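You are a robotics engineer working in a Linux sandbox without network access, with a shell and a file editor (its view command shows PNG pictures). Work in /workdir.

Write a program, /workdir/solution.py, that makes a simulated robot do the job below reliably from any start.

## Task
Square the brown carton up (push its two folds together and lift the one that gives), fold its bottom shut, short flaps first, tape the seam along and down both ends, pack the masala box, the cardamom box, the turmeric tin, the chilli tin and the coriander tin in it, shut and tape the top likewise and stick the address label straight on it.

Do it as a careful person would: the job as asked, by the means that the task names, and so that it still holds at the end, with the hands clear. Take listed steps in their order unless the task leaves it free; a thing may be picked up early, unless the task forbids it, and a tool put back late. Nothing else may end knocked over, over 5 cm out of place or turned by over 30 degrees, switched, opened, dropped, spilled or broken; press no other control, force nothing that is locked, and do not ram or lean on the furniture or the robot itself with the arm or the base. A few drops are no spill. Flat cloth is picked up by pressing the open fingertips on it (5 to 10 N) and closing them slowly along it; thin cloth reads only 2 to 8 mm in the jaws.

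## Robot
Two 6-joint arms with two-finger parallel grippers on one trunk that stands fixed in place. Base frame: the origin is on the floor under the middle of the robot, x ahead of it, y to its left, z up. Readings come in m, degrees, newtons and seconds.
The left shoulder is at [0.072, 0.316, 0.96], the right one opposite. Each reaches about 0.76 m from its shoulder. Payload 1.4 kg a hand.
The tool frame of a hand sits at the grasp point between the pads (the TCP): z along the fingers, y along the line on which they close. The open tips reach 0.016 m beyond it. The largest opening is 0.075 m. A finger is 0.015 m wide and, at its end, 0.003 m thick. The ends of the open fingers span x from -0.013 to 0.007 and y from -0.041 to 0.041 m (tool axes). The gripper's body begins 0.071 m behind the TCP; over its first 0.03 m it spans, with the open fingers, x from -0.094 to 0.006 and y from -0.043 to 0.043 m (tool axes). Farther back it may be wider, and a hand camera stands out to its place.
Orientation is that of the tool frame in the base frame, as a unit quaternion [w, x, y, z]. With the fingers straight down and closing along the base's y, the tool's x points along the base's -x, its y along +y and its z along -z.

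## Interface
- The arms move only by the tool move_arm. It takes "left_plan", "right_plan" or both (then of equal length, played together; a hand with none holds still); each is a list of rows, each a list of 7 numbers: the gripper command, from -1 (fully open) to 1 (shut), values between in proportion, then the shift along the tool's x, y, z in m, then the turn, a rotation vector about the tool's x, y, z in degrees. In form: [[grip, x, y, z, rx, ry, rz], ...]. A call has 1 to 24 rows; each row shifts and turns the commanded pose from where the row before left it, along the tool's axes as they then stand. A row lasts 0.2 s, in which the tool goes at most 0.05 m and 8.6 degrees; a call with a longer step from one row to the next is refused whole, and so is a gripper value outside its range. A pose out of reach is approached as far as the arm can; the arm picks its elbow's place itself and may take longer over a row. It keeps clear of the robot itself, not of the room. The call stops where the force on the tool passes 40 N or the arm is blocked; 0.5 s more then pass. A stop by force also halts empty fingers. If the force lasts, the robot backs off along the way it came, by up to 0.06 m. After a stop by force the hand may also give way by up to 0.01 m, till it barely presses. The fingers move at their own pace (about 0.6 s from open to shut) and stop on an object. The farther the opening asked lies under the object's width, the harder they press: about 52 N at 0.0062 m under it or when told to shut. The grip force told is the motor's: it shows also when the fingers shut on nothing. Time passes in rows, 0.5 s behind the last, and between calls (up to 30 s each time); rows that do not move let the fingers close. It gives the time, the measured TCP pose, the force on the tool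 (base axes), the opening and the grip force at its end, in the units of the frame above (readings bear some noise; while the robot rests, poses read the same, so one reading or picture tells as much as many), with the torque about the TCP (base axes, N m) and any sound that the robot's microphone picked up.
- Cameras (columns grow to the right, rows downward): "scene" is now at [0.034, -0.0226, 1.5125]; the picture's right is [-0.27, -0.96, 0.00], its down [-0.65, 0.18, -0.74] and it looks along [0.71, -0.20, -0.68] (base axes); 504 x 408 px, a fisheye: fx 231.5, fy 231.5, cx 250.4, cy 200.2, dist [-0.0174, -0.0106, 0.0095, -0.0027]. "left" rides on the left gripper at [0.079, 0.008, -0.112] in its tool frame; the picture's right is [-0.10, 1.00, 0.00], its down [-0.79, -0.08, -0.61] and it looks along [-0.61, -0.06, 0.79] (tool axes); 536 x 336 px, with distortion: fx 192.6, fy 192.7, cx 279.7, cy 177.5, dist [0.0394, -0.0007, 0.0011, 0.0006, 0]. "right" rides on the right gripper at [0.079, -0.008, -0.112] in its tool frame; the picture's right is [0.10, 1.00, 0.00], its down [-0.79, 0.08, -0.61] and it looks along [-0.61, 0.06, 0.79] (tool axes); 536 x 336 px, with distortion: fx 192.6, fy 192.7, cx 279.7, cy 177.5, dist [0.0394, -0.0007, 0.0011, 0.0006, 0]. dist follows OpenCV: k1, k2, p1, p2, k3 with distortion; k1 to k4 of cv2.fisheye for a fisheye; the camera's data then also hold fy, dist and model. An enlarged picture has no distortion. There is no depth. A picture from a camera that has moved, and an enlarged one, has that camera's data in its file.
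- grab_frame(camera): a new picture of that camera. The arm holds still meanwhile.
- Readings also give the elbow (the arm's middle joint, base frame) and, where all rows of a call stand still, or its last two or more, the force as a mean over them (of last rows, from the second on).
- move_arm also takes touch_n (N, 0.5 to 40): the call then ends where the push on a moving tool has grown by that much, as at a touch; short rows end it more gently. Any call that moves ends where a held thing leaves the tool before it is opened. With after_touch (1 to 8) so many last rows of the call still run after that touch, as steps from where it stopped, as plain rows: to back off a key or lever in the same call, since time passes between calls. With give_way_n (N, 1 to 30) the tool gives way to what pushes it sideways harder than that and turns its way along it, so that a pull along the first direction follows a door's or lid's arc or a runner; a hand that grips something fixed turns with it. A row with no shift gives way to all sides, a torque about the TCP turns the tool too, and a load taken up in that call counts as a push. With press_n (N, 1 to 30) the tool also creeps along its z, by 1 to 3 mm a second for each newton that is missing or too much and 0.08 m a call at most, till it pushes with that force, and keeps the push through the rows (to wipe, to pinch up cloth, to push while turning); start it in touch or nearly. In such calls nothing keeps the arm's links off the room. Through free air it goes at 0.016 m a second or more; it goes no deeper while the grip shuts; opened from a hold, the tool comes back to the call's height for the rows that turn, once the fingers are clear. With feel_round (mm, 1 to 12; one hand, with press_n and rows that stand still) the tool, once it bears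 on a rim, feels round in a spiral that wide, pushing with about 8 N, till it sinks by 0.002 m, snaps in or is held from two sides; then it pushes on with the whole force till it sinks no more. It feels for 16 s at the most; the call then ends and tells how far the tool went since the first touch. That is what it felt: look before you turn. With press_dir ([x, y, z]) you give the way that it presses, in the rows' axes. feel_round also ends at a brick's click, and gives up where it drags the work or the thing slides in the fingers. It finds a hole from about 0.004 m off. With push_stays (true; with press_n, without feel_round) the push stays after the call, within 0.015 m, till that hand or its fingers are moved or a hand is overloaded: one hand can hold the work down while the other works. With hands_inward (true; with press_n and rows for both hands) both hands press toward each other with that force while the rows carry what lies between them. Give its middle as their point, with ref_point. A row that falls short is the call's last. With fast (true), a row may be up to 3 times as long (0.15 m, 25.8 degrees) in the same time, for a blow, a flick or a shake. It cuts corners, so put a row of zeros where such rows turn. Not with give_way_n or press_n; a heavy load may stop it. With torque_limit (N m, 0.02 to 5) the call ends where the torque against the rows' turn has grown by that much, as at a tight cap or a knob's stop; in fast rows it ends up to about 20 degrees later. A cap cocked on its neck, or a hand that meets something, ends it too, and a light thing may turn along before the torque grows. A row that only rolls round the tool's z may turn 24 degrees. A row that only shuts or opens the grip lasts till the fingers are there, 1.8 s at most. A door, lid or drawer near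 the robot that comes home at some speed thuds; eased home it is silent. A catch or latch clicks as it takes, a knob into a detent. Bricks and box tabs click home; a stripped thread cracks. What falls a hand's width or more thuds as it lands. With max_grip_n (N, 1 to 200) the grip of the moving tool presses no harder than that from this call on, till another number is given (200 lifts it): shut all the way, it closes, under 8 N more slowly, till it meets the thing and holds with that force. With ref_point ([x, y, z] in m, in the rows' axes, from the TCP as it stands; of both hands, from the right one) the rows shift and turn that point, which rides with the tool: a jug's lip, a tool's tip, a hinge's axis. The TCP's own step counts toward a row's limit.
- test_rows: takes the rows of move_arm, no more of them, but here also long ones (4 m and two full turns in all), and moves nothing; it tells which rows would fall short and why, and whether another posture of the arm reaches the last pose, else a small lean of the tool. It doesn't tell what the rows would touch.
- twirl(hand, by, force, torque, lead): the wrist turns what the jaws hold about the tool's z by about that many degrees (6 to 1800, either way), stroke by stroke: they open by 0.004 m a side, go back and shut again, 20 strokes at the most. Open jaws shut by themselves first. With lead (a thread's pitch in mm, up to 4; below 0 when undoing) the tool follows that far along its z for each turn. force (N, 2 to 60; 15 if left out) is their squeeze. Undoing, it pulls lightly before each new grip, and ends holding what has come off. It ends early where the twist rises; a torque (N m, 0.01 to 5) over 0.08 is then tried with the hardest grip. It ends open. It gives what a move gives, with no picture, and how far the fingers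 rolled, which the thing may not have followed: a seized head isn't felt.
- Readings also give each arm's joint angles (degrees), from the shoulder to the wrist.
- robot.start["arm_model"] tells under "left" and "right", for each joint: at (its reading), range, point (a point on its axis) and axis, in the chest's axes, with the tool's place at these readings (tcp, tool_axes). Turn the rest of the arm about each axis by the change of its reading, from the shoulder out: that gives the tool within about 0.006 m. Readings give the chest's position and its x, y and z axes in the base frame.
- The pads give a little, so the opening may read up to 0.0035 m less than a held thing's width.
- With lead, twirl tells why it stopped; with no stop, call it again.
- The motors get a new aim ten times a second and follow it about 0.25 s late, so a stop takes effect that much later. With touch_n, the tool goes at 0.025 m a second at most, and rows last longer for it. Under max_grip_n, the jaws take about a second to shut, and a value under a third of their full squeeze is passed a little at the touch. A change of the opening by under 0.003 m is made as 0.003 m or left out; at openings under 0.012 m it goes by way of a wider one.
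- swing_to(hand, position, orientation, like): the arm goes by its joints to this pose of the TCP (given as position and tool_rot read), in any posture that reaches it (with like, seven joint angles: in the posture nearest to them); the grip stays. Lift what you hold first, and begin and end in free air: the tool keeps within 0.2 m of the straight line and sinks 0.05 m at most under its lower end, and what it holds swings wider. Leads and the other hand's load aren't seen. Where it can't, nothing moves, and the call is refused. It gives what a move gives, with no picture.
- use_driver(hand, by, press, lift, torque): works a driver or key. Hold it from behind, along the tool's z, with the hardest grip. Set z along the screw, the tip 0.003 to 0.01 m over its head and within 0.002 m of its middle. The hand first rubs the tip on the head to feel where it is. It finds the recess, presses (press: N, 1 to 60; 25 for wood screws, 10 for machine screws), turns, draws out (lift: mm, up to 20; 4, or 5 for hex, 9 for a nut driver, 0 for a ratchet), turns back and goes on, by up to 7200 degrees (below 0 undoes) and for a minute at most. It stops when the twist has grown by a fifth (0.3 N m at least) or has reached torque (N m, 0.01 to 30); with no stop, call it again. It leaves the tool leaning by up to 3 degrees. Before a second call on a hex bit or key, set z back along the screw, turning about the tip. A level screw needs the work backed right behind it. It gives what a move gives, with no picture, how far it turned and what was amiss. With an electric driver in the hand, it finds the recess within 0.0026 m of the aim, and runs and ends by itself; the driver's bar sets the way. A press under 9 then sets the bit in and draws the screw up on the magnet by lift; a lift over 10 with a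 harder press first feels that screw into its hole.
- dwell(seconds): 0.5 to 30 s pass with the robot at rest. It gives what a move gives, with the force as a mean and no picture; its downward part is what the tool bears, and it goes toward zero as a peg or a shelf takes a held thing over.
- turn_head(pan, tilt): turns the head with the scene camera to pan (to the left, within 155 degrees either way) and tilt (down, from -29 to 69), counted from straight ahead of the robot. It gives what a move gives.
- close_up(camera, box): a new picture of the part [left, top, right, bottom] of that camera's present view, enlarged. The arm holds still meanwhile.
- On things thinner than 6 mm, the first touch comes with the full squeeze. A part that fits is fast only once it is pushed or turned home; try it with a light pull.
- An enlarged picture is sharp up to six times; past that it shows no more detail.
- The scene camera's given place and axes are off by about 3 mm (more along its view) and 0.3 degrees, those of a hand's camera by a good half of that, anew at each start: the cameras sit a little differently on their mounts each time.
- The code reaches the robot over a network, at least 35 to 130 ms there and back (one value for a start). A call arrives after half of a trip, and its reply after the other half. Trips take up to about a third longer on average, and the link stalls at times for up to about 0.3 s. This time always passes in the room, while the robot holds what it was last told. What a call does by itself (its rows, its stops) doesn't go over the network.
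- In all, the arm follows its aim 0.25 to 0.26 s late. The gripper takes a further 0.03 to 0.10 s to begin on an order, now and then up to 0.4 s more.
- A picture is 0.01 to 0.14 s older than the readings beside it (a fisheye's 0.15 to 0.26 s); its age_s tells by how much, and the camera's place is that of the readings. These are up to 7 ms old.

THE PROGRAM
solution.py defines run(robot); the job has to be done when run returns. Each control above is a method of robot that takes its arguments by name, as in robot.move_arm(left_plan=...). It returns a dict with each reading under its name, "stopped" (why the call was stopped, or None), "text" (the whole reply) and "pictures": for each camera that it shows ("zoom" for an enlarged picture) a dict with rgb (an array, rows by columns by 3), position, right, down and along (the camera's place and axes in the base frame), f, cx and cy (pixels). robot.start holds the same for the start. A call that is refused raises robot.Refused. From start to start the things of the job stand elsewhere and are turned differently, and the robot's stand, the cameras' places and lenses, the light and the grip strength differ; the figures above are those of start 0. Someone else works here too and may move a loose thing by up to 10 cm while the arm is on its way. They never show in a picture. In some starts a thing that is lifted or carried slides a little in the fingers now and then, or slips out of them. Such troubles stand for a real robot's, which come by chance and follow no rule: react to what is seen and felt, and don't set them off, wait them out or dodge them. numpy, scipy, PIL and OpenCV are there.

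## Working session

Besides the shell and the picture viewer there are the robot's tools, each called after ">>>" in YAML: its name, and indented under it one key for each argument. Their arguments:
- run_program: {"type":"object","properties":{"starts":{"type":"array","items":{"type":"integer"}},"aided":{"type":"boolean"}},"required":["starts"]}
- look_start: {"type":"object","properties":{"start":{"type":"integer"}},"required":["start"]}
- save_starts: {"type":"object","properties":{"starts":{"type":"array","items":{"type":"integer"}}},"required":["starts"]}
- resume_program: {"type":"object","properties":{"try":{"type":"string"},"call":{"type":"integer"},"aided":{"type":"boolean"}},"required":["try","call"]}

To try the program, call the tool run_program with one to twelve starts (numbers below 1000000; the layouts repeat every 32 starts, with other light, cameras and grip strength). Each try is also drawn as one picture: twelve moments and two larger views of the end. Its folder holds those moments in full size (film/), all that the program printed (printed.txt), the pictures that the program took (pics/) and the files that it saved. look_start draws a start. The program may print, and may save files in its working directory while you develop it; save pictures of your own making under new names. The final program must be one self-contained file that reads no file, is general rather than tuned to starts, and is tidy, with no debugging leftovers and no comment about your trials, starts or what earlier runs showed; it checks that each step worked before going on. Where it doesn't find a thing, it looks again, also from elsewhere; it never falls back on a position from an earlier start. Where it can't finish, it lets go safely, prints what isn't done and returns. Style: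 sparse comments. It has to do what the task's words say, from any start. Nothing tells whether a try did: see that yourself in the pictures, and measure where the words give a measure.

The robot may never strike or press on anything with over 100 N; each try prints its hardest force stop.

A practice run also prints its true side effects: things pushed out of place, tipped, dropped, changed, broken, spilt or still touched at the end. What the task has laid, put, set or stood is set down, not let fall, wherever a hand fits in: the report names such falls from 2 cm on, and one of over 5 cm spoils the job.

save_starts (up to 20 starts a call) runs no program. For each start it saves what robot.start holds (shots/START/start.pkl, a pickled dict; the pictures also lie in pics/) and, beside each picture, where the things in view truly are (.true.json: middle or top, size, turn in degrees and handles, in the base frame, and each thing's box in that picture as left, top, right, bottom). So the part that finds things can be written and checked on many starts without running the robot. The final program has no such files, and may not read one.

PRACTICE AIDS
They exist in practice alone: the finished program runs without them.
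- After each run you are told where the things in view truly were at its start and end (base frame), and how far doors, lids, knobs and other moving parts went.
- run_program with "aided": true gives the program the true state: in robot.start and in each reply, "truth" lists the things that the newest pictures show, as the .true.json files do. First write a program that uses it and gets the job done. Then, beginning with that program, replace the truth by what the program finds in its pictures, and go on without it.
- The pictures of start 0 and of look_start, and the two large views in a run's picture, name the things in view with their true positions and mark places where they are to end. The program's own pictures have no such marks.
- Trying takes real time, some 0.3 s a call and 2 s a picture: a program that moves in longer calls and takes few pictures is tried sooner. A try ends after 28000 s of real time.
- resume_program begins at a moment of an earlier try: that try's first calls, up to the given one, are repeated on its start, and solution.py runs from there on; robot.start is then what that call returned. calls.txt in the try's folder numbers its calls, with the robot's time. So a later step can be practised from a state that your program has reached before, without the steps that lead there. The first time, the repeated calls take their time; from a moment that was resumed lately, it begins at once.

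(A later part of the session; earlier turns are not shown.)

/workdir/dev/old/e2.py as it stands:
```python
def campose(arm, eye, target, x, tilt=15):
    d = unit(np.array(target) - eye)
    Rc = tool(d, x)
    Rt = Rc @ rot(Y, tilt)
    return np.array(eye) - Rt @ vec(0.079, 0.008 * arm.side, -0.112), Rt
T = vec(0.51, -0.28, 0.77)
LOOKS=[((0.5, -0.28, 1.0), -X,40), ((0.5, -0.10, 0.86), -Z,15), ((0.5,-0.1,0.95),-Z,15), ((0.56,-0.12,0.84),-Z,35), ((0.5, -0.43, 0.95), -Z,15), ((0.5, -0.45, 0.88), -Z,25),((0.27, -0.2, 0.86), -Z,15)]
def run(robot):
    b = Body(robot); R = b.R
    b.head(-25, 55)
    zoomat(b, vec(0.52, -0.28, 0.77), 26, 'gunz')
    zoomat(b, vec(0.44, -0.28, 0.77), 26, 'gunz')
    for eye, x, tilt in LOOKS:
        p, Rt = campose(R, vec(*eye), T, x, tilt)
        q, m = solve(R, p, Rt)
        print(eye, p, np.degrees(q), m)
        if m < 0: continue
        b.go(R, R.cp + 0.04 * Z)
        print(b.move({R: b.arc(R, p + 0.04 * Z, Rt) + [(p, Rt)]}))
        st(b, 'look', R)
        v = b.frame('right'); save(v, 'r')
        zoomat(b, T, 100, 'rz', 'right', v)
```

```bash
cd /workdir/dev; ls old; wc -l old/*.py | tail -80; cat offjob.py; cat t28.py; cat ../lg; cat e2.py
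```

```text
base.py
boxlib.py
calib0.py
dbg.py
e1.py
e10.py
e11.py
e12.py
e13.py
e14.py
e15.py
e16.py
e17.py
e18.py
e19.py
e2.py
e20.py
e21.py
e22.py
e23.py
e24.py
e25.py
e26.py
e27.py
e28.py
e29.py
e3.py
e30.py
e31.py
e32.py
e33.py
e34.py
e4.py
e5.py
e6.py
e7.py
e8.py
e9.py
flaplib.py
gunlib.py
job.py
kin.py
ov.py
see.py
sq.py
t1.py
t10.py
t11.py
t12.py
t13.py
t2.py
t20.py
t21.py
t22.py
t23.py
t3.py
t4.py
t5.py
t6.py
t7.py
t8.py
t9.py
tapelib.py
truthsee.py
   341 old/base.py
    34 old/boxlib.py
    27 old/calib0.py
    88 old/dbg.py
    34 old/e1.py
    45 old/e10.py
    15 old/e11.py
    19 old/e12.py
    28 old/e13.py
    26 old/e14.py
    20 old/e15.py
    16 old/e16.py
    16 old/e17.py
    21 old/e18.py
    39 old/e19.py
    22 old/e2.py
    46 old/e20.py
    30 old/e21.py
    32 old/e22.py
    26 old/e23.py
    32 old/e24.py
    27 old/e25.py
     7 old/e26.py
    20 old/e27.py
    33 old/e28.py
    18 old/e29.py
    22 old/e3.py
    18 old/e30.py
    18 old/e31.py
    24 old/e32.py
    13 old/e33.py
    10 old/e34.py
    16 old/e4.py
    34 old/e5.py
    19 old/e6.py
    31 old/e7.py
    13 old/e8.py
    22 old/e9.py
    32 old/flaplib.py
    23 old/gunlib.py
   194 old/job.py
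    25 old/kin.py
    16 old/ov.py
   207 old/see.py
    28 old/sq.py
     4 old/t1.py
    19 old/t10.py
    22 old/t11.py
    19 old/t12.py
    21 old/t13.py
    22 old/t2.py
    30 old/t20.py
    20 old/t21.py
    11 old/t22.py
    16 old/t23.py
    27 old/t3.py
    25 old/t4.py
    14 old/t5.py
    20 old/t6.py
    21 old/t7.py
    15 old/t8.py
    16 old/t9.py
    21 old/tapelib.py
    30 old/truthsee.py
  2200 total
from offsee import *
exec(open('/workdir/dev/job.py').read())
def job(f):
    m = pickle.load(open(f, 'rb'))
    class Rb: start = S
    b = (globals().get('Packer') or Folder)(Rb); b.__dict__.update({k: v for k, v in m[2].items() if k != 'whole'})
    if 'box' in m[2]: b.box = Box(*m[2]['box'])
    b.L.q = b.L.chain.ik(vec(0, 0.54, 0.96), down(105))[0]; b.R.q = b.R.chain.ik(vec(0, -0.44, 0.96), down(-105))[0]
    return b
def rooms(b, a, p, Rm, gap):
    q, m = a.chain.ik(p, Rm); c, r = a.balls(q, gap)
    out = {n: min((float((d := outside(c[0], *k) - r).min().round(3)), int(d.argmin()) - len(r)) for k in ks) for n, ks in b.blocks.items()}
    return round(float(m)), {n: v for n, v in out.items() if v[0] < 0.025}
from offjob import *
from PIL import Image
def load(f):
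    d = pickle.load(open(f + '.pkl', 'rb')); K = d['K']
    p = Picture(dict(rgb=np.array(Image.open(f + '.png')), position=d['o'], right=d['R'][:, 0], down=d['R'][:, 1], along=d['R'][:, 2], f=K[0, 0], fy=K[1, 1], cx=K[0, 2], cy=K[1, 2], dist=d['dist'], model='fisheye' if d['fisheye'] else 'pin'), d['blue'])
    p.free = np.unpackbits(d['free'])[:p.free.size].reshape(p.free.shape).astype(np.float32); p.truth = d['truth']
    return p
if __name__ == '__main__':
  ims = []
  for f in sorted(glob.glob('/workdir/runs/068*/p*_see_box.png')):
    whole = load(f.rsplit('/', 1)[0] + '/p001_stages'); pic = load(f[:-4])
    x, low, high = find_table(whole)[3]
    m = whole.mask([CORNERS * (0.12, high - low, 0.3) + (x + 0.06, (low + high) / 2, TABLE + 0.15)]) & (whole.card() > 0.1)
    m[whole.on_plane(np.stack(np.meshgrid(np.arange(504), np.arange(408)), -1), TABLE)[..., 0] < x] = 0
    pic.ignore(whole, cv2.dilate(m, np.ones((3, 3), np.uint8)))
    t0 = time.time(); pose = find_box(pic, vec(*BENCH), UPSIDE_RIM, (0, 0, 0, 0)); print(f, pose, time.time() - t0)
    im = (pic.rgb * (0.5 + 0.5 * pic.free[..., None])).astype(np.uint8)
    if pose is not None: draw(im, pic, box_shape(pose, UPSIDE_RIM))
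    ims.append(im)
  Image.fromarray(np.hstack(ims)).save('/tmp/a.png')
#!/bin/bash
# usage: lg RUN [pattern of the stage to start from]
for d in /workdir/runs/$1_*; do echo "#### $d"; if [ -n "$2" ]; then sed -n "/$2/,\$p" $d/log.txt; else cat $d/log.txt; fi | sed 's/np.float64//g; s/brown carton /bc /g; s/=-0/=0/g; s/   */ /g' | cut -c1-200; done
def run(robot):
    b = Folder(robot); resume(b); L, R = b.L, b.R
    b.reach_flaps((L, R), True, -15); tr(b, 'now', 'brown carton')
    last = -15
    for a in (0, 20, 45, 70, 100):
        b.sweep((L, R), True, last, a, force=2); last = a
        st(b, a); b.look(b.box.c, 60); tr(b, 'now', 'brown carton')
```

View /workdir/start0/pics/000_scene.png

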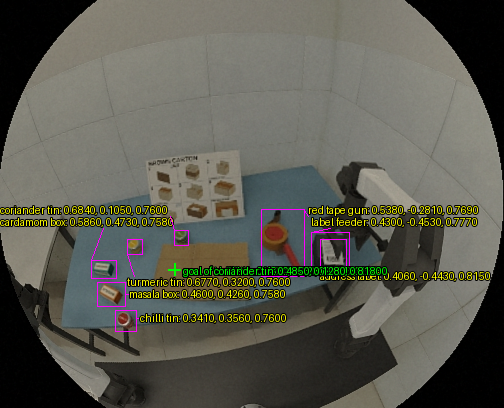

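```bash
cd /workdir/dev/old; sed -n 95,194p job.py; for f in e20 e27 e28 e29; do echo "### $f"; cat $f.py; done
```

```text
    b.move({R: [box.bar_pose(0.05)]})
    b.settle(R)
    b.move({R: [box.bar_pose(-0.004)]}, step=0.012, rest=1); tr(b, 'now', 'brown carton')
    sweep(b, box, (L,), False, start, 54, force=3); st(b, 'long'); tr(b, 'now', 'brown carton')
    b.move({R: [box.bar_pose(0.055)]}, step=0.025); tr(b, 'now', 'brown carton')
    b.move({R: [box.bar_pose(0.085), box.bar_pose(0.12)], L: [box.flap_pose(L, False, a, 1, 3) for a in (62, 80)]}, step=0.02); tr(b, 'now', 'brown carton')
    b.blocks['carton'] = box.block(0.07, 0.01)
    reach_flaps(b, box, (R,), False, start)
    sweep(b, box, (R,), False, start, 80, force=3); tr(b, 'now', 'brown carton')
    sweep(b, box, (L, R), False, 80, 93, force=3); st(b, 'shut'); tr(b, 'now', 'brown carton')
    sweep(b, box, (L, R), False, 93, 35)
    rise(b, box, L, R); tr(b, 'now', 'brown carton')
    b.blocks['carton'] = box.block(0.055, 0.01)


def gun_balls():
    s = [(x, -0.0178, 0, 0.017) for x in np.linspace(-0.14, -0.03, 6)]
    s += [(0.037 + 0.04 * np.cos(a), 0.0085 + 0.04 * np.sin(a), z, 0.015) for a in np.linspace(0, 6, 12) for z in (-0.015, 0.015)]
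    s += [(x, y, z, 0.012) for x, y in ((0.1425, -0.0505), (0.12, -0.04), (0.1, -0.03)) for z in (-0.018, 0.018)]
    return np.array(s)


def carry(arm, balls, at, grip):
    """Tells the planner of a load whose balls are given in its own frame, in which the tool is at (at, grip)."""
    arm.load = np.c_[(balls[:, :3] - at) @ grip, balls[:, 3]]


def take_gun(b, centre, yaw, at, grip):
    R, G = b.R, rot(Z, yaw)
    p = centre + G @ at
    b.travel({R: (p + 0.06 * Z, G @ grip, -1)})
    b.settle(R); save(b.frame('right'), 'gunover')
    b.go(R, p, step=0.012)
    b.go(R, grip=1, max_grip_n=200); st(b, 'gun', R); save(b.frame('right'), 'gunheld')
    b.blocks.pop('red tape gun', None)
    carry(R, gun_balls(), at, grip)
    b.go(R, p + 0.07 * Z, step=0.02)


def lay_gun(b, centre, yaw, at, grip):
    R, G = b.R, rot(Z, yaw)
    p = centre + G @ at
    b.travel({R: (p + 0.06 * Z, G @ grip)})
    b.settle(R)
    b.go(R, p - 0.002 * Z, step=0.01, rest=1); st(b, 'laid', R)
    b.go(R, grip=-1)
    R.load = np.zeros((0, 4))
    b.go(R, p + 0.07 * Z, step=0.02)
    b.blocks['red tape gun'] = [(centre, G, vec(0.31, 0.125, 0.058))]


class Taping:
    """Steers the gun's roller in the seam's plane: s along the seam, h above the top, lean toward the robot."""

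    def __init__(self, b, box):
        self.b, self.box = b, box
        self.shift = vec(0, 0, 0.005)

    def pose(self, s, h, lean, along=0.0, onto=0.0):
        t, (sin, cos) = self.box.t, sincos(lean)
        G = np.column_stack([-Z * cos - t * sin, Z * sin - t * cos, -self.box.n])
        r = self.box.at(*(self.shift + (s, 0, h)))
        p, R = r + G @ (GUN_AT - ROLLER), G @ GUN_GRIP
        return self.b.R.loaded(p, R, (along * t - onto * Z, r), (5 * Z, r + G @ (0.02 * X - ROLLER)))

    def roller(self):
        R, box = self.b.R, self.box
        r = R.p + R.R @ GUN_GRIP.T @ (ROLLER - GUN_AT) - box.c
        return vec(r @ box.t, r @ box.n, r[2]) - self.shift

    def play(self, *way, step=0.01):
        R = self.b.R
        why = self.b.move({R: [self.pose(*w) for w in way]}, step=step, turn=4, rest=1)
        r = self.roller()
        print(np.round(way[-1], 3).tolist(), (1000 * r).round(), 'F', vec(R.force @ self.box.t, R.force @ self.box.n, R.force[2]).round(), why)
        R.trim = R.trim - 0.5 * r[1] * self.box.n
        return r


def turn_box(b, box, by):
    """Turns the carton to the left on the spot, a fingertip on each long wall."""
    def poses(a, off=0.0):
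        now = Box(*box.c[:2], box.yaw + a, box.c[2])
        goal = {}
        for arm, R in ((b.L, tool(-Z - 0.6 * now.n, now.t)), (b.R, tool(-Z + 0.9 * box.n, -box.n))):
            goal[arm] = (now.at(0.075 * arm.side, (WIDTH / 2 + 0.004 + off) * arm.side, -0.04) - 0.016 * R[:, 2], R, 1)
        return goal

    b.travel(poses(0, 0.035))
    b.settle(b.L, b.R, within=0.004)
    way = [poses(a) for a in np.linspace(0, by, 7)] + [poses(by, 0.035)]
    b.move({a: [w[a] for w in way] for a in (b.L, b.R)}, step=0.018)
    b.blocks['carton'] = Box(*box.c[:2], box.yaw + by, box.c[2]).block(0.01, 0.02)


def pinch_pose(tip, ahead, pitch):
    """Jaws that close on a level sheet, their tips at tip."""
    s, c = sincos(pitch)
    R = tool(s * ahead - c * Z, np.cross(Z, ahead))
    return tip - 0.016 * R[:, 2], R
### e20
def run(robot):
    b = Body(robot); L, R = b.L, b.R
    b.move({a: [(a.p + vec(0, a.side * 0.06, 0.05),)] for a in (L, R)}); b.travel({R: (vec(0.33, -0.3, 0.97), down())})
    peek(b, (0.38, 0.02, 0.9)); c, t, n = frame(b)
    def grip(c, n, dz=0):
        t = np.cross(Z, n); z = unit(-Z - 0.6 * t)
        return c + 0.075 * n + vec(0, 0, 0.975 + dz), tool(z, t)
    p, Rg = grip(c, n)
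    b.travel({L: (p - 0.06 * Rg[:, 2], Rg, -0.3)})
    b.go(L, p, step=0.01); b.go(L, grip=1)
    C = vec(0.45, 0.03, 0)
    way = [grip(c + (C - c) * s, rot(Z, 1 + 62 * s) @ X, 0.015) for s in np.linspace(0, 1, 8)]
    b.move({L: way + [grip(C, rot(Z, 63) @ X, -0.002)]}, step=0.012, turn=5)
    b.go(L, grip=-0.3); b.go(L, L.cp - 0.06 * L.cR[:, 2])
    peek(b, (0.43, 0.02, 0.9)); c, t, n = frame(b); print(c, t, n)
    def tip(arm, a, r=0.057):
        d = -arm.side * n; h = c - 0.075 * d + 0.917 * Z
        Rt = tool(-Z + 0.7 * d - (0.55 if arm is L else 0.1) * t, t)
        a = np.radians(a)
        return h + r * (np.sin(a) * d + np.cos(a) * Z) + 0.006 * (np.sin(a) * Z - np.cos(a) * d) - 0.014 * Rt[:, 2], Rt, 1
    b.travel({a: (tip(a, -25)[0] + 0.03 * Z, tip(a, -25)[1], 1) for a in (L, R)})
    b.move({k: [tip(k, a) for a in np.linspace(-25, 97, 10)] for k in (L, R)}, step=0.012, rest=2); tr(b, 'now')
    b.move({k: [tip(k, a) for a in np.linspace(97, -10, 6)] for k in (L, R)}, step=0.015)
    b.travel({R: (vec(0.33, -0.3, 0.95), down())})
    gc, G = vec(0.438, -0.281, 0.769), rot(Z, 2)
    h = gc + G @ vec(-0.085, -0.0178, -0.003); Rg = down(2)
    b.move({R: [(h + vec(0, 0, 0.1), Rg, -1), (h + 0.05 * Z,)]}); b.settle(R); b.go(R, h, step=0.01); b.go(R, grip=1)
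    b.go(R, R.cp + 0.08 * Z, step=0.02)
    b.move({R: [(vec(0.3, -0.14, 0.85), down(-40)), (vec(0.3, -0.14, 0.8),)]}, step=0.02); b.settle(R); b.go(R, vec(0.3, -0.14, 0.766), step=0.01)
    b.go(R, grip=-1); b.go(R, R.cp + 0.1 * Z)
    g = thing(b, 'red tape gun'); print(g)
    gc = np.array(g['centre']); G = rot(Z, g['yaw'])
    h = gc + G @ GP
    b.travel({R: (h + 0.1 * Z, G @ GR, -1)}); b.go(R, h + 0.05 * Z, step=0.015); b.settle(R)
    b.go(R, h, step=0.01); b.go(R, grip=1)
    b.go(R, R.cp + 0.12 * Z - 0.03 * Y, step=0.02)
    peek(b, (0.43, 0.02, 0.9)); c, t, n = frame(b)
    top = c + 0.919 * Z
    T = Tape(b, top.copy(), t); play = T.play
    RL = tool(-Z - 0.6 * t, t); pl = top + 0.06 * t - 0.014 * RL[:, 2]
    b.travel({R: gpose(top - 0.16 * t - 0.05 * Z - 0.12 * n, t, 0), L: (pl + 0.08 * Z, RL, opening(0.06))}); b.settle(L)
    b.move({L: [L.loaded(pl + 0.004 * Z, RL, (-14 * Z, pl))]}, step=0.01, rest=2); st(b, 'pin', L)
    play((-0.15, -0.05, 0, 0, 0), step=0.015); b.settle(R, pose=T.pose(-0.15, -0.05, 0)); T.side = 0
    peek(b, top - 0.1 * t + 0.1 * Z, 70); e = gunerr(b)
    b.memo.update(c=c, t=t, n=n, top=top - e)
    b.go(R)
### e27
def gunerr(b):
    g = thing(b, 'red tape gun'); R = b.R
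    if not g: return print('   gun unseen')
    G = R.R @ GUN_GRIP.T; o = R.p - G @ GUN_AT
    c, h = np.array(g['centre']), np.array(g['handles'][0])
    h0 = o + G @ vec(-0.0927, -0.0178, 0)
    print('   gun err centre', (1000 * (c - o)).round(), 'handle', (1000 * (h - h0)).round(), 'tilt', g['tilt'], g['yaw'], g['foot_top_z'])
    return (c - o) + ((c - o) - (h - h0)) * 1.5
def run(robot):
    b = Body(robot); L, R = b.L, b.R
    box = true_box(b, True); truthblocks(b, 'red tape gun'); t, n = box.t, box.n; carry(R, gun_balls(), GUN_AT, GUN_GRIP)
    b.blocks['carton'] = box.block(0.01, 0.01)
    T = Taping(b, box)
    b.travel({R: T.pose(-0.15, 0.03, 0)})
    for h in (0.03, -0.05):
        for k in range(2):
            r = T.play((-0.15, h, 0), step=0.015); R.trim = R.trim - (r[0] + 0.15) * t - (r[2] - h) * Z
        peek(b, box.at(-0.12, 0, 0.06), 70, 'hover'); gunerr(b)
        v = b.frame('left'); save(v, 'left'); zoomat(b, box.at(-0.12, 0, 0.04), 60, 'leftzoom', cam='left', view=v); save(b.frame('right'), 'right')
    b.memo.update(box=(box.c[0], box.c[1], box.yaw, box.c[2])); b.go(R)
### e28
def run(robot):
    b = Body(robot); L, R = b.L, b.R
    box = true_box(b, True); truthblocks(b, 'red tape gun'); t, n = box.t, box.n; carry(R, gun_balls(), GUN_AT, GUN_GRIP); b.blocks['carton'] = box.block(0.01, 0.01)
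    T = Taping(b, box); play = T.play
    T.shift = T.shift - vec(0.009, -0.006, -0.007)
    r = play((-0.15, -0.05, 0)); R.trim = R.trim - (r[0] + 0.15) * t - (r[2] + 0.05) * Z
    r = play((-0.124, -0.05, 0, 7)); T.shift[0] += r[0] + 0.124
    r = play((-0.124, -0.03, 0, 7, -1)); R.trim = R.trim - (r[2] + 0.03) * Z
    r = play((-0.124, -0.016, 0, 7, -1))
    r = play((-0.124, -0.010, 0, 0, -1))
    r = play((-0.124, 0.02, 5, 0, -1), (-0.103, 0.02, 10))
    r = play((-0.103, 0.012, 12, 0.3, 7)); T.shift[2] += r[2] - 0.012
    r = play((-0.05, 0.012, 15, 1, 7))
    b.go(L, L.cp + 0.06 * Z + 0.02 * t, step=0.015); L.resync()
    z = unit(-Z - 1.4 * n - 0.4 * t); RL = tool(z, -Z); pl = box.at(0, 0.06, 0.004) - 0.014 * z
    b.travel({L: (pl + 0.03 * Z + 0.01 * n, RL, opening(0.04))}); b.settle(L)
    b.move({L: [L.loaded(pl, RL, (-18 * Z, pl))]}, step=0.01, rest=1); st(b, 'side', L)
    play((0.02, 0.012, 30, 1, 7)); r = play((0.08, 0.012, 50, 1, 7)); T.shift[2] += r[2] - 0.012
    r = play((0.18 - r[0], 0.012, 54, 1, 7))
    r = play((0.1, 0.02, 54))
    r = play((0.13, 0.02, 54), (0.13, -0.006, 54))
    r = play((0.124, -0.006, 54, -7)); r = play((0.124, -0.05, 54, -7, 1))
    b.heard = []
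    for g in (46, 40, 33, 26, 19, 12):
        play((0.124, -0.05, g, -5, 0))
        if 'snap' in b.heard: break
    play((0.17, -0.05, g))
    b.go(L, L.cp + 0.06 * Z + 0.04 * n, step=0.015); L.resync()
    b.travel({L: (vec(0.33, 0.33, 0.98), down(), 1)})
    lay_gun(b, vec(0.375, -0.22, 0.769), -42, GUN_AT, GUN_GRIP)
    look_from(b, R, box.at(-0.2, -0.13, 0.05), box.at(-0.11, 0, -0.04), 'far')
    b.travel({R: (vec(0.3, -0.28, 0.98), down(), -1)})
    peek(b, box.c, 55); b.go(R)
### e29
def run(robot):
    b = Body(robot); L, R = b.L, b.R
    box = Box(0.4517, 0.0292, 147, 0.841); true_box(b, True); truthblocks(b, 'red tape gun'); t, n = box.t, box.n; carry(R, gun_balls(), GUN_AT, GUN_GRIP); b.blocks['carton'] = box.block(0.01, 0.01)
    T = Taping(b, box); play = T.play
    p0 = R.cp - T.pose(0.124, -0.05, 54, -7, 1)[0]; T.shift += vec(p0 @ t, p0 @ n, p0[2]); print(T.shift)
    play((0.124, -0.05, 54, -1.5, 0))
    for g in (49, 44, 39, 34, 29):
        play((0.124, -0.05, g, -1.5, 0))
        if 'snap' in b.heard: break
    play((0.145, -0.05, g)); tr(b, 'brown carton')
    play((0.145, 0.05, 10), step=0.02); tr(b, 'brown carton')
    b.go(L, L.p + 0.04 * Z + 0.03 * n, step=0.015); L.resync(); tr(b, 'brown carton')
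    b.travel({L: (vec(0.33, 0.33, 0.98), down(), 1)}); peek(b, box.c, 70)
    lay_gun(b, vec(0.375, -0.22, 0.769), -42, GUN_AT, GUN_GRIP)
    box = true_box(b, True); b.blocks['carton'] = box.block(0.01, 0.01)
    look_from(b, R, box.at(-0.2, -0.13, 0.05), box.at(-0.11, 0, -0.04), 'far')
    b.travel({R: (vec(0.3, -0.28, 0.98), down(), -1)})
    peek(b, box.c, 55); b.go(R)
```

```bash
cd /workdir/dev/old; for f in e22 e24 e30 e31; do echo "### $f"; cat $f.py; done; cat ../offsee.py; cat ../off.py
```

```text
### e22
def run(robot):
    b = Body(robot); L, R = b.L, b.R
    peek(b, (0.43, 0.0, 0.85), 70, 'parked', 'red tape gun'); c, t, n = frame(b); print(c, t, n)
    def hands(P, n, a, F, off=0.0):
        Rl = tool(rot(n, a - 82) @ -Z - n, -n)
        Rr = tool(rot(n, a - 58) @ -Z + n, n) @ rot(Z, -90)
        tl, tr_ = P + (0.0765 + off) * n, P - (0.0765 + off) * n
        pl, pr = tl - Rl @ vec(0.005, 0, 0.016), tr_ - Rr @ vec(0, 0, 0.017)
        return {L: (*L.loaded(pl, Rl, (-F * n, tl)), opening(0.055)), R: (*R.loaded(pr, Rr, (F * n, tr_)), 1)}
    def show(tag):
        w = thing(b, 'brown carton'); print(tag, b.last['t'], w and (w['centre'], w['yaw'], w['tilt'], w['foot_top_z']), L.force, R.force)
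    P = c + 0.868 * Z; truthblocks(b); boxblock(b, c, t, (0.225, 0.155, 0.18))
    b.travel(hands(P, n, 0, 0, 0.04))
    b.move({a: [w] for a, w in hands(P, n, 0, 0, 0.02).items()}, step=0.02); b.settle(L, R)
    b.move({a: [w] for a, w in hands(P, n, 0, 11).items()}, step=0.006, turn=2, rest=1); show('pinch')
    n0 = np.degrees(np.arctan2(n[1], n[0])); n1 = rot(Z, 78) @ X; f = np.cross(n1, Z)
    pivot = vec(0.325, 0.035, TABLE)
    def rolled(a): return pivot + rot(n1, a) @ (0.127 * Z - 0.112 * f)
    way = [hands(c + (rolled(55) - c) * s * vec(1, 1, 0) + z * Z, rot(Z, n0 + (78 - n0) * s) @ X, 60 * s, 12) for s, z in ((0, 0.91), (0.25, 0.925), (0.5, 0.935), (0.75, 0.935), (1, 0.925))]
    way += [hands(rolled(a), n1, a, 12) for a in (60, 70, 80, 90)]
    for w in way:
        b.move({a: [w[a]] for a in (L, R)}, step=0.012, turn=4); show('roll')
    b.move({a: [w, (w[0] + 0.02 * a.side * n1,)] for a, w in hands(rolled(90), n1, 85, 0, 0.025).items()}, step=0.012)
    boxblock(b, rolled(90) - 0.037 * f, f, (0.18, 0.155, 0.225))
    peek(b, P, 70, 'free')
    b.travel({L: (vec(0.33, 0.33, 0.98), down(), 1)})
    f = thing(b, 'brown carton left top flap'); print(f)
    d = unit(np.array(f['pivot']) - f['handles'][0]); edge = np.array(f['pivot']) - 0.076 * d; d = unit(d * vec(1, 1, 0))
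    standup(b, R, edge, d, 0.11, vec(0.44, 0.02, 0), rot(Z, -28) @ X)
    boxblock(b, vec(0.44, 0.02, 0), rot(Z, 152) @ X, (0.225, 0.155, 0.18))
    b.travel({R: (vec(0.33, -0.3, 0.98), down(), 1)})
    peek(b, P, 70, 'up'); b.go(R)
### e24
def run(robot):
    b = Body(robot); L, R = b.L, b.R
    P = vec(0.44, 0.02, 0.85); rim = 0.841
    peek(b, P, 110); truthblocks(b); c, t, n = upframe(b); print(c, t); boxblock(b, c, t, (0.225, 0.155, 0.18))
    goods = {x['name']: x for x in b.last['truth'] if x['name'].endswith(('tin', 'box'))}; print(goods)
    for short in (0, 1):
        reach_flaps(b, (L, R), c, t, rim, short, 22, -1)
        sweep(b, (L, R), c, t, rim, short, (22, -88), -1, rest=1); st(b, 'spread'); tr(b, 'now', 'brown carton')
        sweep(b, (L, R), c, t, rim, short, (-88, -20), -1)
        b.move({k: [(k.cp + 0.04 * Z,)] for k in (L, R)}); tr(b, 'now', 'brown carton')
    boxblock(b, c, t, (0.33, 0.26, 0.165))
    b.travel({R: (vec(0.33, -0.33, 0.98), down(), 1)})
    b.travel({L: (vec(0.33, 0.33, 0.98), down(), -1)})
    peek(b, P, 70); c, t, n = upframe(b)
    b.memo.update(goods=goods); b.go(L)
    for name, s, nn, pitch in (('masala box', -0.058, -0.034, 22), ('cardamom box', -0.058, 0.034, 22), ('turmeric tin', 0.075, -0.034, 3), ('chilli tin', 0.075, 0.034, 3)):
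        g = goods[name]; p = np.array(g['centre'])
        out = np.degrees(np.arctan2(p[1] - 0.3, p[0] - 0.06))
        yaw = out + (wrap(g['yaw'] - out, 180) if 'box' in name else 0)
        Rg = rot(Z, yaw) @ rot(Y, -pitch) @ down(); p[2] = 0.768
        print(name, yaw, solve(L, p, Rg)[1], solve(L, p + 0.05 * Z, Rg)[1])
        b.travel({L: (p + 0.05 * Z, Rg, -1)}); b.settle(L); save(b.frame('left'), 'over')
        b.go(L, p, step=0.012); b.go(L, grip=1, max_grip_n=25); st(b, name, L); del b.blocks[name]
        L.load = np.array([[x, 0, 0.008, 0.028] for x in (-0.02, 0.02)])
        b.go(L, p + 0.05 * Z, step=0.02)
        Rp = rot(t, -6 * np.sign(nn)) @ rot(Z, np.degrees(np.arctan2(-t[1], -t[0]))) @ rot(Y, -pitch) @ down()
        q = c + s * t + nn * n + 0.777 * Z
        b.travel({L: (q + 0.175 * Z + 0.01 * t, rot(n, -max(0, 14 - pitch) - 6) @ Rp)}); b.go(L, q + 0.11 * Z, Rp, step=0.02); b.settle(L); save(b.frame('left'), 'in')
        b.go(L, q + 0.015 * Z, step=0.015); st(b, 'low', L); b.go(L, q, step=0.006, rest=1); st(b, 'set', L); tr(b, name, 'brown carton', 'now')
        b.go(L, grip=opening(L.gap + 0.012)); L.load = np.zeros((0, 4))
        b.move({L: [(q + 0.11 * Z,), (q + 0.175 * Z + 0.01 * t, rot(n, -max(0, 14 - pitch) - 6) @ Rp)]}, step=0.025); tr(b, name, 'brown carton', 'now')
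    b.travel({L: (vec(0.33, 0.33, 0.98), down(), -1)}); peek(b, P, 60); b.go(L)
### e30
def run(robot):
    b = Body(robot); L, R = b.L, b.R
    box = true_box(b, True); truthblocks(b); b.blocks['carton'] = box.block(0.01, 0.01)
    turn_box(b, box, 65); st(b, 'turned'); tr(b, 'brown carton')
    c, d = vec(0.405, -0.43, 0.815), X
    p, Rp = pinch_pose(c - 0.046 * d + 0.002 * Z, d, 45)
    b.travel({L: (vec(0.3, 0.3, 0.98), down(), 1), R: (p - 0.05 * Rp[:, 2], Rp, opening(0.04))}); b.settle(R); save(b.frame('right'), 'hover')
    box = true_box(b, True); b.blocks['carton'] = box.block(0.01, 0.01)
    b.go(R, p, step=0.01); b.settle(R); st(b, 'in', R); v = b.frame('right'); zoomat(b, p, 70, 'in', cam='right', view=v)
    b.go(R, grip=1, max_grip_n=7); st(b, 'pinch', R); zoomat(b, p, 70, 'pinch', cam='right', view=v); tr(b, 'address label')
    b.go(R, grip=1, max_grip_n=200)
    b.go(R, p + 0.1 * (Z - 0.5 * d), step=0.012); st(b, 'lift', R); tr(b, 'address label', 'label feeder')
    R.load = np.array([[x, 0, z, 0.015] for x in (-0.025, 0.025) for z in (0.03, 0.06, 0.1)])
    ahead = -box.t if box.t[0] < 0 else box.t; print(ahead)
    mid = box.at(0, 0, 0.005) - 0.036 * np.cross(Z, ahead)
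    p, Rp = pinch_pose(mid - 0.02 * ahead + 0.09 * Z, ahead, 58)
    b.travel({R: (p, Rp)}); b.settle(R); peek(b, mid + 0.03 * Z, 50, 'over', 'address label'); save(b.frame('right'), 'over')
    b.memo.update(mid=mid, ahead=ahead); b.go(R)
### e31
def run(robot):
    b = Body(robot); L, R = b.L, b.R
    mid, ahead = b.memo['mid'], b.memo['ahead']; left = np.cross(Z, ahead)
    box = true_box(b, True); truthblocks(b); b.blocks['carton'] = box.block(0.01, 0.01)
    def at(a, h): return pinch_pose(mid + a * ahead + h * Z, ahead, 58)
    for a, h in ((-0.005, 0.088), (-0.008, 0.07), (-0.024, 0.05), (-0.034, 0.03), (-0.04, 0.007)):
        b.move({R: [at(a, h)]}, step=0.008); st(b, 'lay', R); peek(b, mid, 45, 'lay', 'address label')
    RL = tool(-Z - 0.6 * left, -ahead)
    def press(a, F, h=0.0):
        tip = mid + a * ahead + h * Z; return (*L.loaded(tip - 0.016 * RL[:, 2], RL, (-F * Z, tip)), 1)
    b.travel({L: press(0.03, 0, 0.04)}); b.settle(L)
    b.move({L: [press(0.03, 6)]}, step=0.008, rest=1); st(b, 'press', L); peek(b, mid, 45, 'press', 'address label')
    b.move({L: [press(0.045, 6), press(0.005, 6)]}, step=0.008, rest=1); st(b, 'press', L); tr(b, 'address label')
    b.go(R, R.cp + 0.006 * Z, grip=opening(0.015)); st(b, 'open', R); peek(b, mid, 45, 'open', 'address label'); save(b.frame('right'), 'open')
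    b.go(R, R.cp - 0.04 * ahead, step=0.006); st(b, 'back', R); peek(b, mid, 45, 'back', 'address label')
    b.go(R, R.cp - 0.03 * ahead + 0.05 * Z); b.travel({R: (vec(0.3, -0.28, 0.98), down(), -1)}); peek(b, mid, 45, 'away', 'address label')
    b.move({L: [press(-0.052, 6)]}, step=0.008, rest=1); st(b, 'press', L)
    b.move({L: [press(-0.052, 0, 0.04)]}); b.travel({L: (vec(0.3, 0.3, 0.98), down(), 1)}); peek(b, mid, 45, 'done', 'address label'); b.go(L)
from off import *
from lay import layout, flat
import glob, json, time
exec(open('/workdir/dev/see.py').read())
def loadpic(f, blue=None, mount=np.zeros(6)):
    d = pickle.load(open(f, 'rb')); K = d['K']
    return Picture(dict(rgb=d['rgb'], position=d['o'], right=d['R'][:, 0], down=d['R'][:, 1], along=d['R'][:, 2], f=K[0, 0], fy=K[1, 1], cx=K[0, 2], cy=K[1, 2], dist=d['dist'], model='fisheye' if d['fisheye'] else 'pin'), blue, mount)
def draw(im, pic, parts, col=(0, 255, 0)):
    cv2.drawContours(im, cv2.findContours(pic.mask(parts), cv2.RETR_LIST, cv2.CHAIN_APPROX_NONE)[0], -1, col, 1)
import sys; sys.path.insert(0,'/workdir/dev')
from base import *
import pickle
np.set_printoptions(precision=3, suppress=True, linewidth=200)
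S=pickle.load(open('/workdir/shots/4/start.pkl','rb'))
L,R=Arm('left',S),Arm('right',S)
def loadview(f):
    v=View.__new__(View); v.__dict__.update(pickle.load(open(f,'rb'))); return v
def chk(a,p,Rm,tag=''):
    q,m=a.chain.ik(np.array(p,float),Rm); print(tag,a.name,np.array(p),np.degrees(q).round(0),round(m,1)); return m
```

```bash
cd /workdir/dev/old; sed -n 1,94p job.py; cat boxlib.py; cat e25.py e26.py; grep -n "def standup" -A22 *.py | head -40
```

```text
LENGTH, WIDTH, HEIGHT, FLAP = 0.22, 0.15, 0.101, 0.076
ROLLER = vec(0.1425, -0.0505, 0)
GUN_AT, GUN_GRIP = vec(-0.047, -0.0178, -0.002), rot(Y, -15) @ tool(-Z, X)


class Failed(Exception):
    pass


def heading(v):
    return np.degrees(np.arctan2(v[1], v[0]))


def sincos(deg):
    return np.sin(np.radians(deg)), np.cos(np.radians(deg))


def pitched(arm, p, R, margin=5):
    """R with the fingers leant outward as far as the arm needs to reach p."""
    axis = np.cross(p - vec(0.06, 0.3 * arm.side, 0), Z)
    return next((Q for Q in (rot(axis, a) @ R for a in range(0, 70, 4)) if solve(arm, p, Q)[1] > margin), R)


class Box:
    """The standing carton: t runs along the seam to the robot's left, n across it away from the robot."""

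    def __init__(self, x, y, yaw, rim):
        self.c, self.yaw = vec(x, y, rim), yaw
        self.t = rot(Z, yaw) @ X
        self.n = np.cross(self.t, Z)

    def at(self, s=0.0, w=0.0, h=0.0):
        return self.c + s * self.t + w * self.n + h * Z

    def block(self, above, around=0.0):
        high = self.c[2] + above - TABLE
        return [(self.at(h=above - high / 2), rot(Z, self.yaw), vec(LENGTH + around, WIDTH + around, high))]

    def flap_pose(self, arm, short, angle, face=1, force=0.0):
        """The shut fingertips on the flap of that arm's side, from outside (face 1) or from inside."""
        t, n = self.t, self.n
        inward = -arm.side * (t if short else n)
        hinge = self.c - inward * (LENGTH if short else WIDTH) / 2
        if short and arm.side > 0:
            R = tool(-Z + np.interp(angle, (30, 120), (0.7, 0.45)) * inward, t)
        elif short:
            R, hinge = tool(-Z + np.interp(angle, (-30, 0, 120), (0.95, 0.75, 0.45)) * n, -n), hinge - 0.015 * n
        elif arm.side > 0:
            R, hinge = tool(-Z + 0.8 * inward - 0.7 * t, t), hinge - np.interp(angle, (0, 45), (0, 0.035)) * t
        else:
            R = tool(-Z + 0.6 * inward - 0.1 * t, t)
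        s, k = sincos(angle)
        along, normal = s * inward + k * Z, face * (s * Z - k * inward)
        tip = hinge + 0.056 * along + 0.006 * normal
        if face * angle < 0:
            tip = hinge + FLAP * along - 0.02 * Z - 0.006 * face * inward
        p = tip - 0.016 * R[:, 2]
        return (*arm.loaded(p, R, (-force * normal, tip)), 1) if force else (p, R, 1)

    def bar_pose(self, h):
        """The slanted back of the right fingers level over both short flaps."""
        R = rot(self.t, -5) @ tool(-Z - 0.79 * self.t, -self.t)
        return self.at(-0.058, -0.027, h) - R @ vec(-0.005, 0, 0.016), R, 1


def reach_flaps(b, box, arms, short, angle, face=1):
    goal = {a: box.flap_pose(a, short, angle, face) for a in arms}
    over = {a: p * vec(1, 1, 0) + (box.c[2] + 0.11) * Z for a, (p, R, _) in goal.items()}
    b.travel({a: (over[a], pitched(a, over[a], goal[a][1]), 1) for a in arms})
    b.settle(*arms, within=0.004)
    b.move({a: [goal[a]] for a in arms}, step=0.02)


def sweep(b, box, arms, short, start, end, face=1, force=0.0):
    angles = np.linspace(start, end, 2 + int(abs(end - start) / 15))[1:]
    b.move({a: [box.flap_pose(a, short, k, face, force) for k in angles] for a in arms}, step=0.016, rest=int(force > 0))


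def rise(b, box, *arms):
    b.move({a: [(p := a.cp * vec(1, 1, 0) + (box.c[2] + 0.11) * Z, pitched(a, p, a.cR))] for a in arms})


def shut_flaps(b, box, spread):
    L, R = b.L, b.R
    b.blocks['carton'] = box.block(0.07, 0.1 if spread else 0.01)
    start = -60 if spread else -15
    reach_flaps(b, box, (L, R), True, start)
    sweep(b, box, (L, R), True, start, 125, force=2); tr(b, 'now', 'brown carton')
    sweep(b, box, (L, R), True, 125, 50)
    rise(b, box, L, R)
    reach_flaps(b, box, (L,), False, start)
    b.travel({R: box.bar_pose(0.1)})
def frame(b, sign=1):
    w = thing(b, 'brown carton')
    d = rot(Z, w['yaw'] + 90 * sign) @ X
    c = np.array(w['centre']) + 0.075 * d
    c[2] = 0
    n = d if d @ vec(0.6, 0.8, 0) > 0 else -d
    return c, np.cross(Z, n), n
def standup(b, arm, edge, d, half, c, far, height=0.177):
    """edge: middle of the upper flap's free edge; d: from it into the tube; far: where the held wall faces at the end."""
    def hold(d, pitch):
        F = np.column_stack([d, np.cross(Z, d), Z]) @ rot(Y, pitch)
        z = F @ rot(Z, -35 * arm.side) @ X
        return tool(z, arm.side * np.cross(F @ Z, z))
    R0 = hold(d, 22); g = edge + 0.014 * d
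    b.travel({arm: (g - 0.06 * R0[:, 2] + 0.012 * Z, R0, opening(0.05))}); b.settle(arm)
    b.go(arm, g, step=0.012); b.go(arm, grip=1); st(b, 'flap', arm)
    e = c + half * far + (TABLE + height - 0.014) * Z
    a0, a1 = (np.degrees(np.arctan2(v[1], v[0])) for v in (d, far))
    top = max(g[2] + 0.09, e[2] + 0.07)
    way = [(g + (e - g) * s * vec(1, 1, 0) + (z - g[2]) * Z, hold(rot(Z, a0 + (a1 - a0) * s) @ X, p)) for s, z, p in
           ((0.05, g[2] + 0.05, 30), (0.25, top, 45), (0.6, top, 65), (1, e[2] + 0.045, 88))]
    for w in way:
        b.move({arm: [w]}, step=0.015, turn=4); tr(b, 'now', 'brown carton')
    b.go(arm, e - 0.002 * Z, step=0.008); st(b, 'set', arm)
    b.go(arm, grip=opening(0.04)); b.go(arm, arm.cp - 0.06 * arm.cR[:, 2])
def truthblocks(b, *skip):
    """Obstacles from the truth."""
    T = {t['name']: t for t in b.last.get('truth') or []}
    for name, size in (('masala box', (0.085, 0.048, 0.036)), ('cardamom box', (0.085, 0.048, 0.036)), ('turmeric tin', (0.054, 0.054, 0.041)), ('chilli tin', (0.054, 0.054, 0.041)),
                       ('coriander tin', (0.054, 0.054, 0.041)), ('red tape gun', (0.31, 0.125, 0.058)), ('label feeder', (0.12, 0.118, 0.075))):
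        if name in T and name not in skip: b.blocks[name] = [(np.array(T[name]['centre']), rot(Z, T[name]['yaw']), np.array(size))]
    b.blocks['card'] = [(vec(0.8, 0, 0.87), np.eye(3), vec(0.14, 0.5, 0.26))]
def boxblock(b, c, t, size):
    b.blocks['carton'] = [(c * vec(1, 1, 0) + (TABLE + size[2] / 2) * Z, np.column_stack([t, np.cross(Z, t), Z]), np.array(size))]
def run(robot):
    b = Body(robot); L, R = b.L, b.R
    P = vec(0.44, 0.02, 0.85); rim = 0.841
    peek(b, P, 110); truthblocks(b); c, t, n = upframe(b); print(c, t); boxblock(b, c, t, (0.33, 0.26, 0.165))
    reach_flaps(b, (L, R), c, t, rim, 1, -55)
    sweep(b, (L, R), c, t, rim, 1, (-55, 125), rest=1); st(b, 'short'); tr(b, 'now', 'brown carton')
    sweep(b, (L, R), c, t, rim, 1, (125, 50)); tr(b, 'now', 'brown carton')
    b.move({k: [(k.cp * vec(1, 1, 0) + (rim + 0.11) * Z,)] for k in (L, R)})
    reach_flaps(b, (L,), c, t, rim, 0, -50)
    global BARLEAN
    BARLEAN = 7
    cb = c - 0.004 * n
    p, Rb, g = bar_pose(cb, t, rim, 0.06)
    b.travel({R: (p + 0.05 * Z, Rb, g)}); b.go(R, p); b.settle(R)
    b.move({R: [bar_pose(cb, t, rim, -0.004)]}, step=0.012, rest=1); st(b, 'bar', R); tr(b, 'now', 'brown carton')
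    for a0, a in ((-50, 36), (36, 50), (50, 62), (62, 72)):
        sweep(b, (L,), c, t, rim, 0, (a0, a), rest=1); st(b, 'long'); tr(b, 'now', 'brown carton')
    peek(b, P, 60, 'bar2')
    p0 = R.cp
    for h, a in ((0.015, 72), (0.03, 76), (0.05, 82), (0.08, 90), (0.12, 92)):
        b.move({R: [(p0 + h * Z,)], L: [flap_pose(L, c, t, rim, 0, a)]}, step=0.02); st(b, 'lift', L); tr(b, 'now', 'brown carton')
    peek(b, P, 60, 'bar3')
    reach_flaps(b, (R,), c, t, rim, 0, -50)
    sweep(b, (R,), c, t, rim, 0, (-50, 70), rest=1); tr(b, 'now', 'brown carton')
    sweep(b, (L, R), c, t, rim, 0, (90, 97), rest=1); st(b, 'long'); peek(b, P, 60, 'shut')
    sweep(b, (L, R), c, t, rim, 0, (97, 30))
    b.move({k: [(k.cp * vec(1, 1, 0) + (rim + 0.11) * Z,)] for k in (L, R)}); peek(b, P, 60, 'free'); b.go(L)
def run(robot):
    b = Body(robot); L, R = b.L, b.R
    b.head(0, 45); v = b.frame('scene'); zoomat(b, vec(0.78, 0, 0.8), 60, 'card', view=v); b.head(0, 58)
    box = true_box(b, True); truthblocks(b)
    shut_flaps(b, box, True)
    b.travel({R: (vec(0.33, -0.33, 0.98), down(), -1), L: (vec(0.33, 0.33, 0.98), down(), 1)})
    box = true_box(b, True); peek(b, vec(0.375, -0.22, 0.77), 70, 'gun', 'red tape gun'); b.go(R)
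boxlib.py:8:def standup(b, arm, edge, d, half, c, far, height=0.177):
boxlib.py-9-    """edge: middle of the upper flap's free edge; d: from it into the tube; far: where the held wall faces at the end."""
boxlib.py-10-    def hold(d, pitch):
boxlib.py-11-        F = np.column_stack([d, np.cross(Z, d), Z]) @ rot(Y, pitch)
boxlib.py-12-        z = F @ rot(Z, -35 * arm.side) @ X
boxlib.py-13-        return tool(z, arm.side * np.cross(F @ Z, z))
boxlib.py-14-    R0 = hold(d, 22); g = edge + 0.014 * d
boxlib.py-15-    b.travel({arm: (g - 0.06 * R0[:, 2] + 0.012 * Z, R0, opening(0.05))}); b.settle(arm)
boxlib.py-16-    b.go(arm, g, step=0.012); b.go(arm, grip=1); st(b, 'flap', arm)
boxlib.py-17-    e = c + half * far + (TABLE + height - 0.014) * Z
boxlib.py-18-    a0, a1 = (np.degrees(np.arctan2(v[1], v[0])) for v in (d, far))
boxlib.py-19-    top = max(g[2] + 0.09, e[2] + 0.07)
boxlib.py-20-    way = [(g + (e - g) * s * vec(1, 1, 0) + (z - g[2]) * Z, hold(rot(Z, a0 + (a1 - a0) * s) @ X, p)) for s, z, p in
boxlib.py-21-           ((0.05, g[2] + 0.05, 30), (0.25, top, 45), (0.6, top, 65), (1, e[2] + 0.045, 88))]
boxlib.py-22-    for w in way:
boxlib.py-23-        b.move({arm: [w]}, step=0.015, turn=4); tr(b, 'now', 'brown carton')
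boxlib.py-24-    b.go(arm, e - 0.002 * Z, step=0.008); st(b, 'set', arm)
boxlib.py-25-    b.go(arm, grip=opening(0.04)); b.go(arm, arm.cp - 0.06 * arm.cR[:, 2])
boxlib.py-26-def truthblocks(b, *skip):
boxlib.py-27-    """Obstacles from the truth."""
boxlib.py-28-    T = {t['name']: t for t in b.last.get('truth') or []}
boxlib.py-29-    for name, size in (('masala box', (0.085, 0.048, 0.036)), ('cardamom box', (0.085, 0.048, 0.036)), ('turmeric tin', (0.054, 0.054, 0.041)), ('chilli tin', (0.054, 0.054, 0.041)),
boxlib.py-30-                       ('coriander tin', (0.054, 0.054, 0.041)), ('red tape gun', (0.31, 0.125, 0.058)), ('label feeder', (0.12, 0.118, 0.075))):
```

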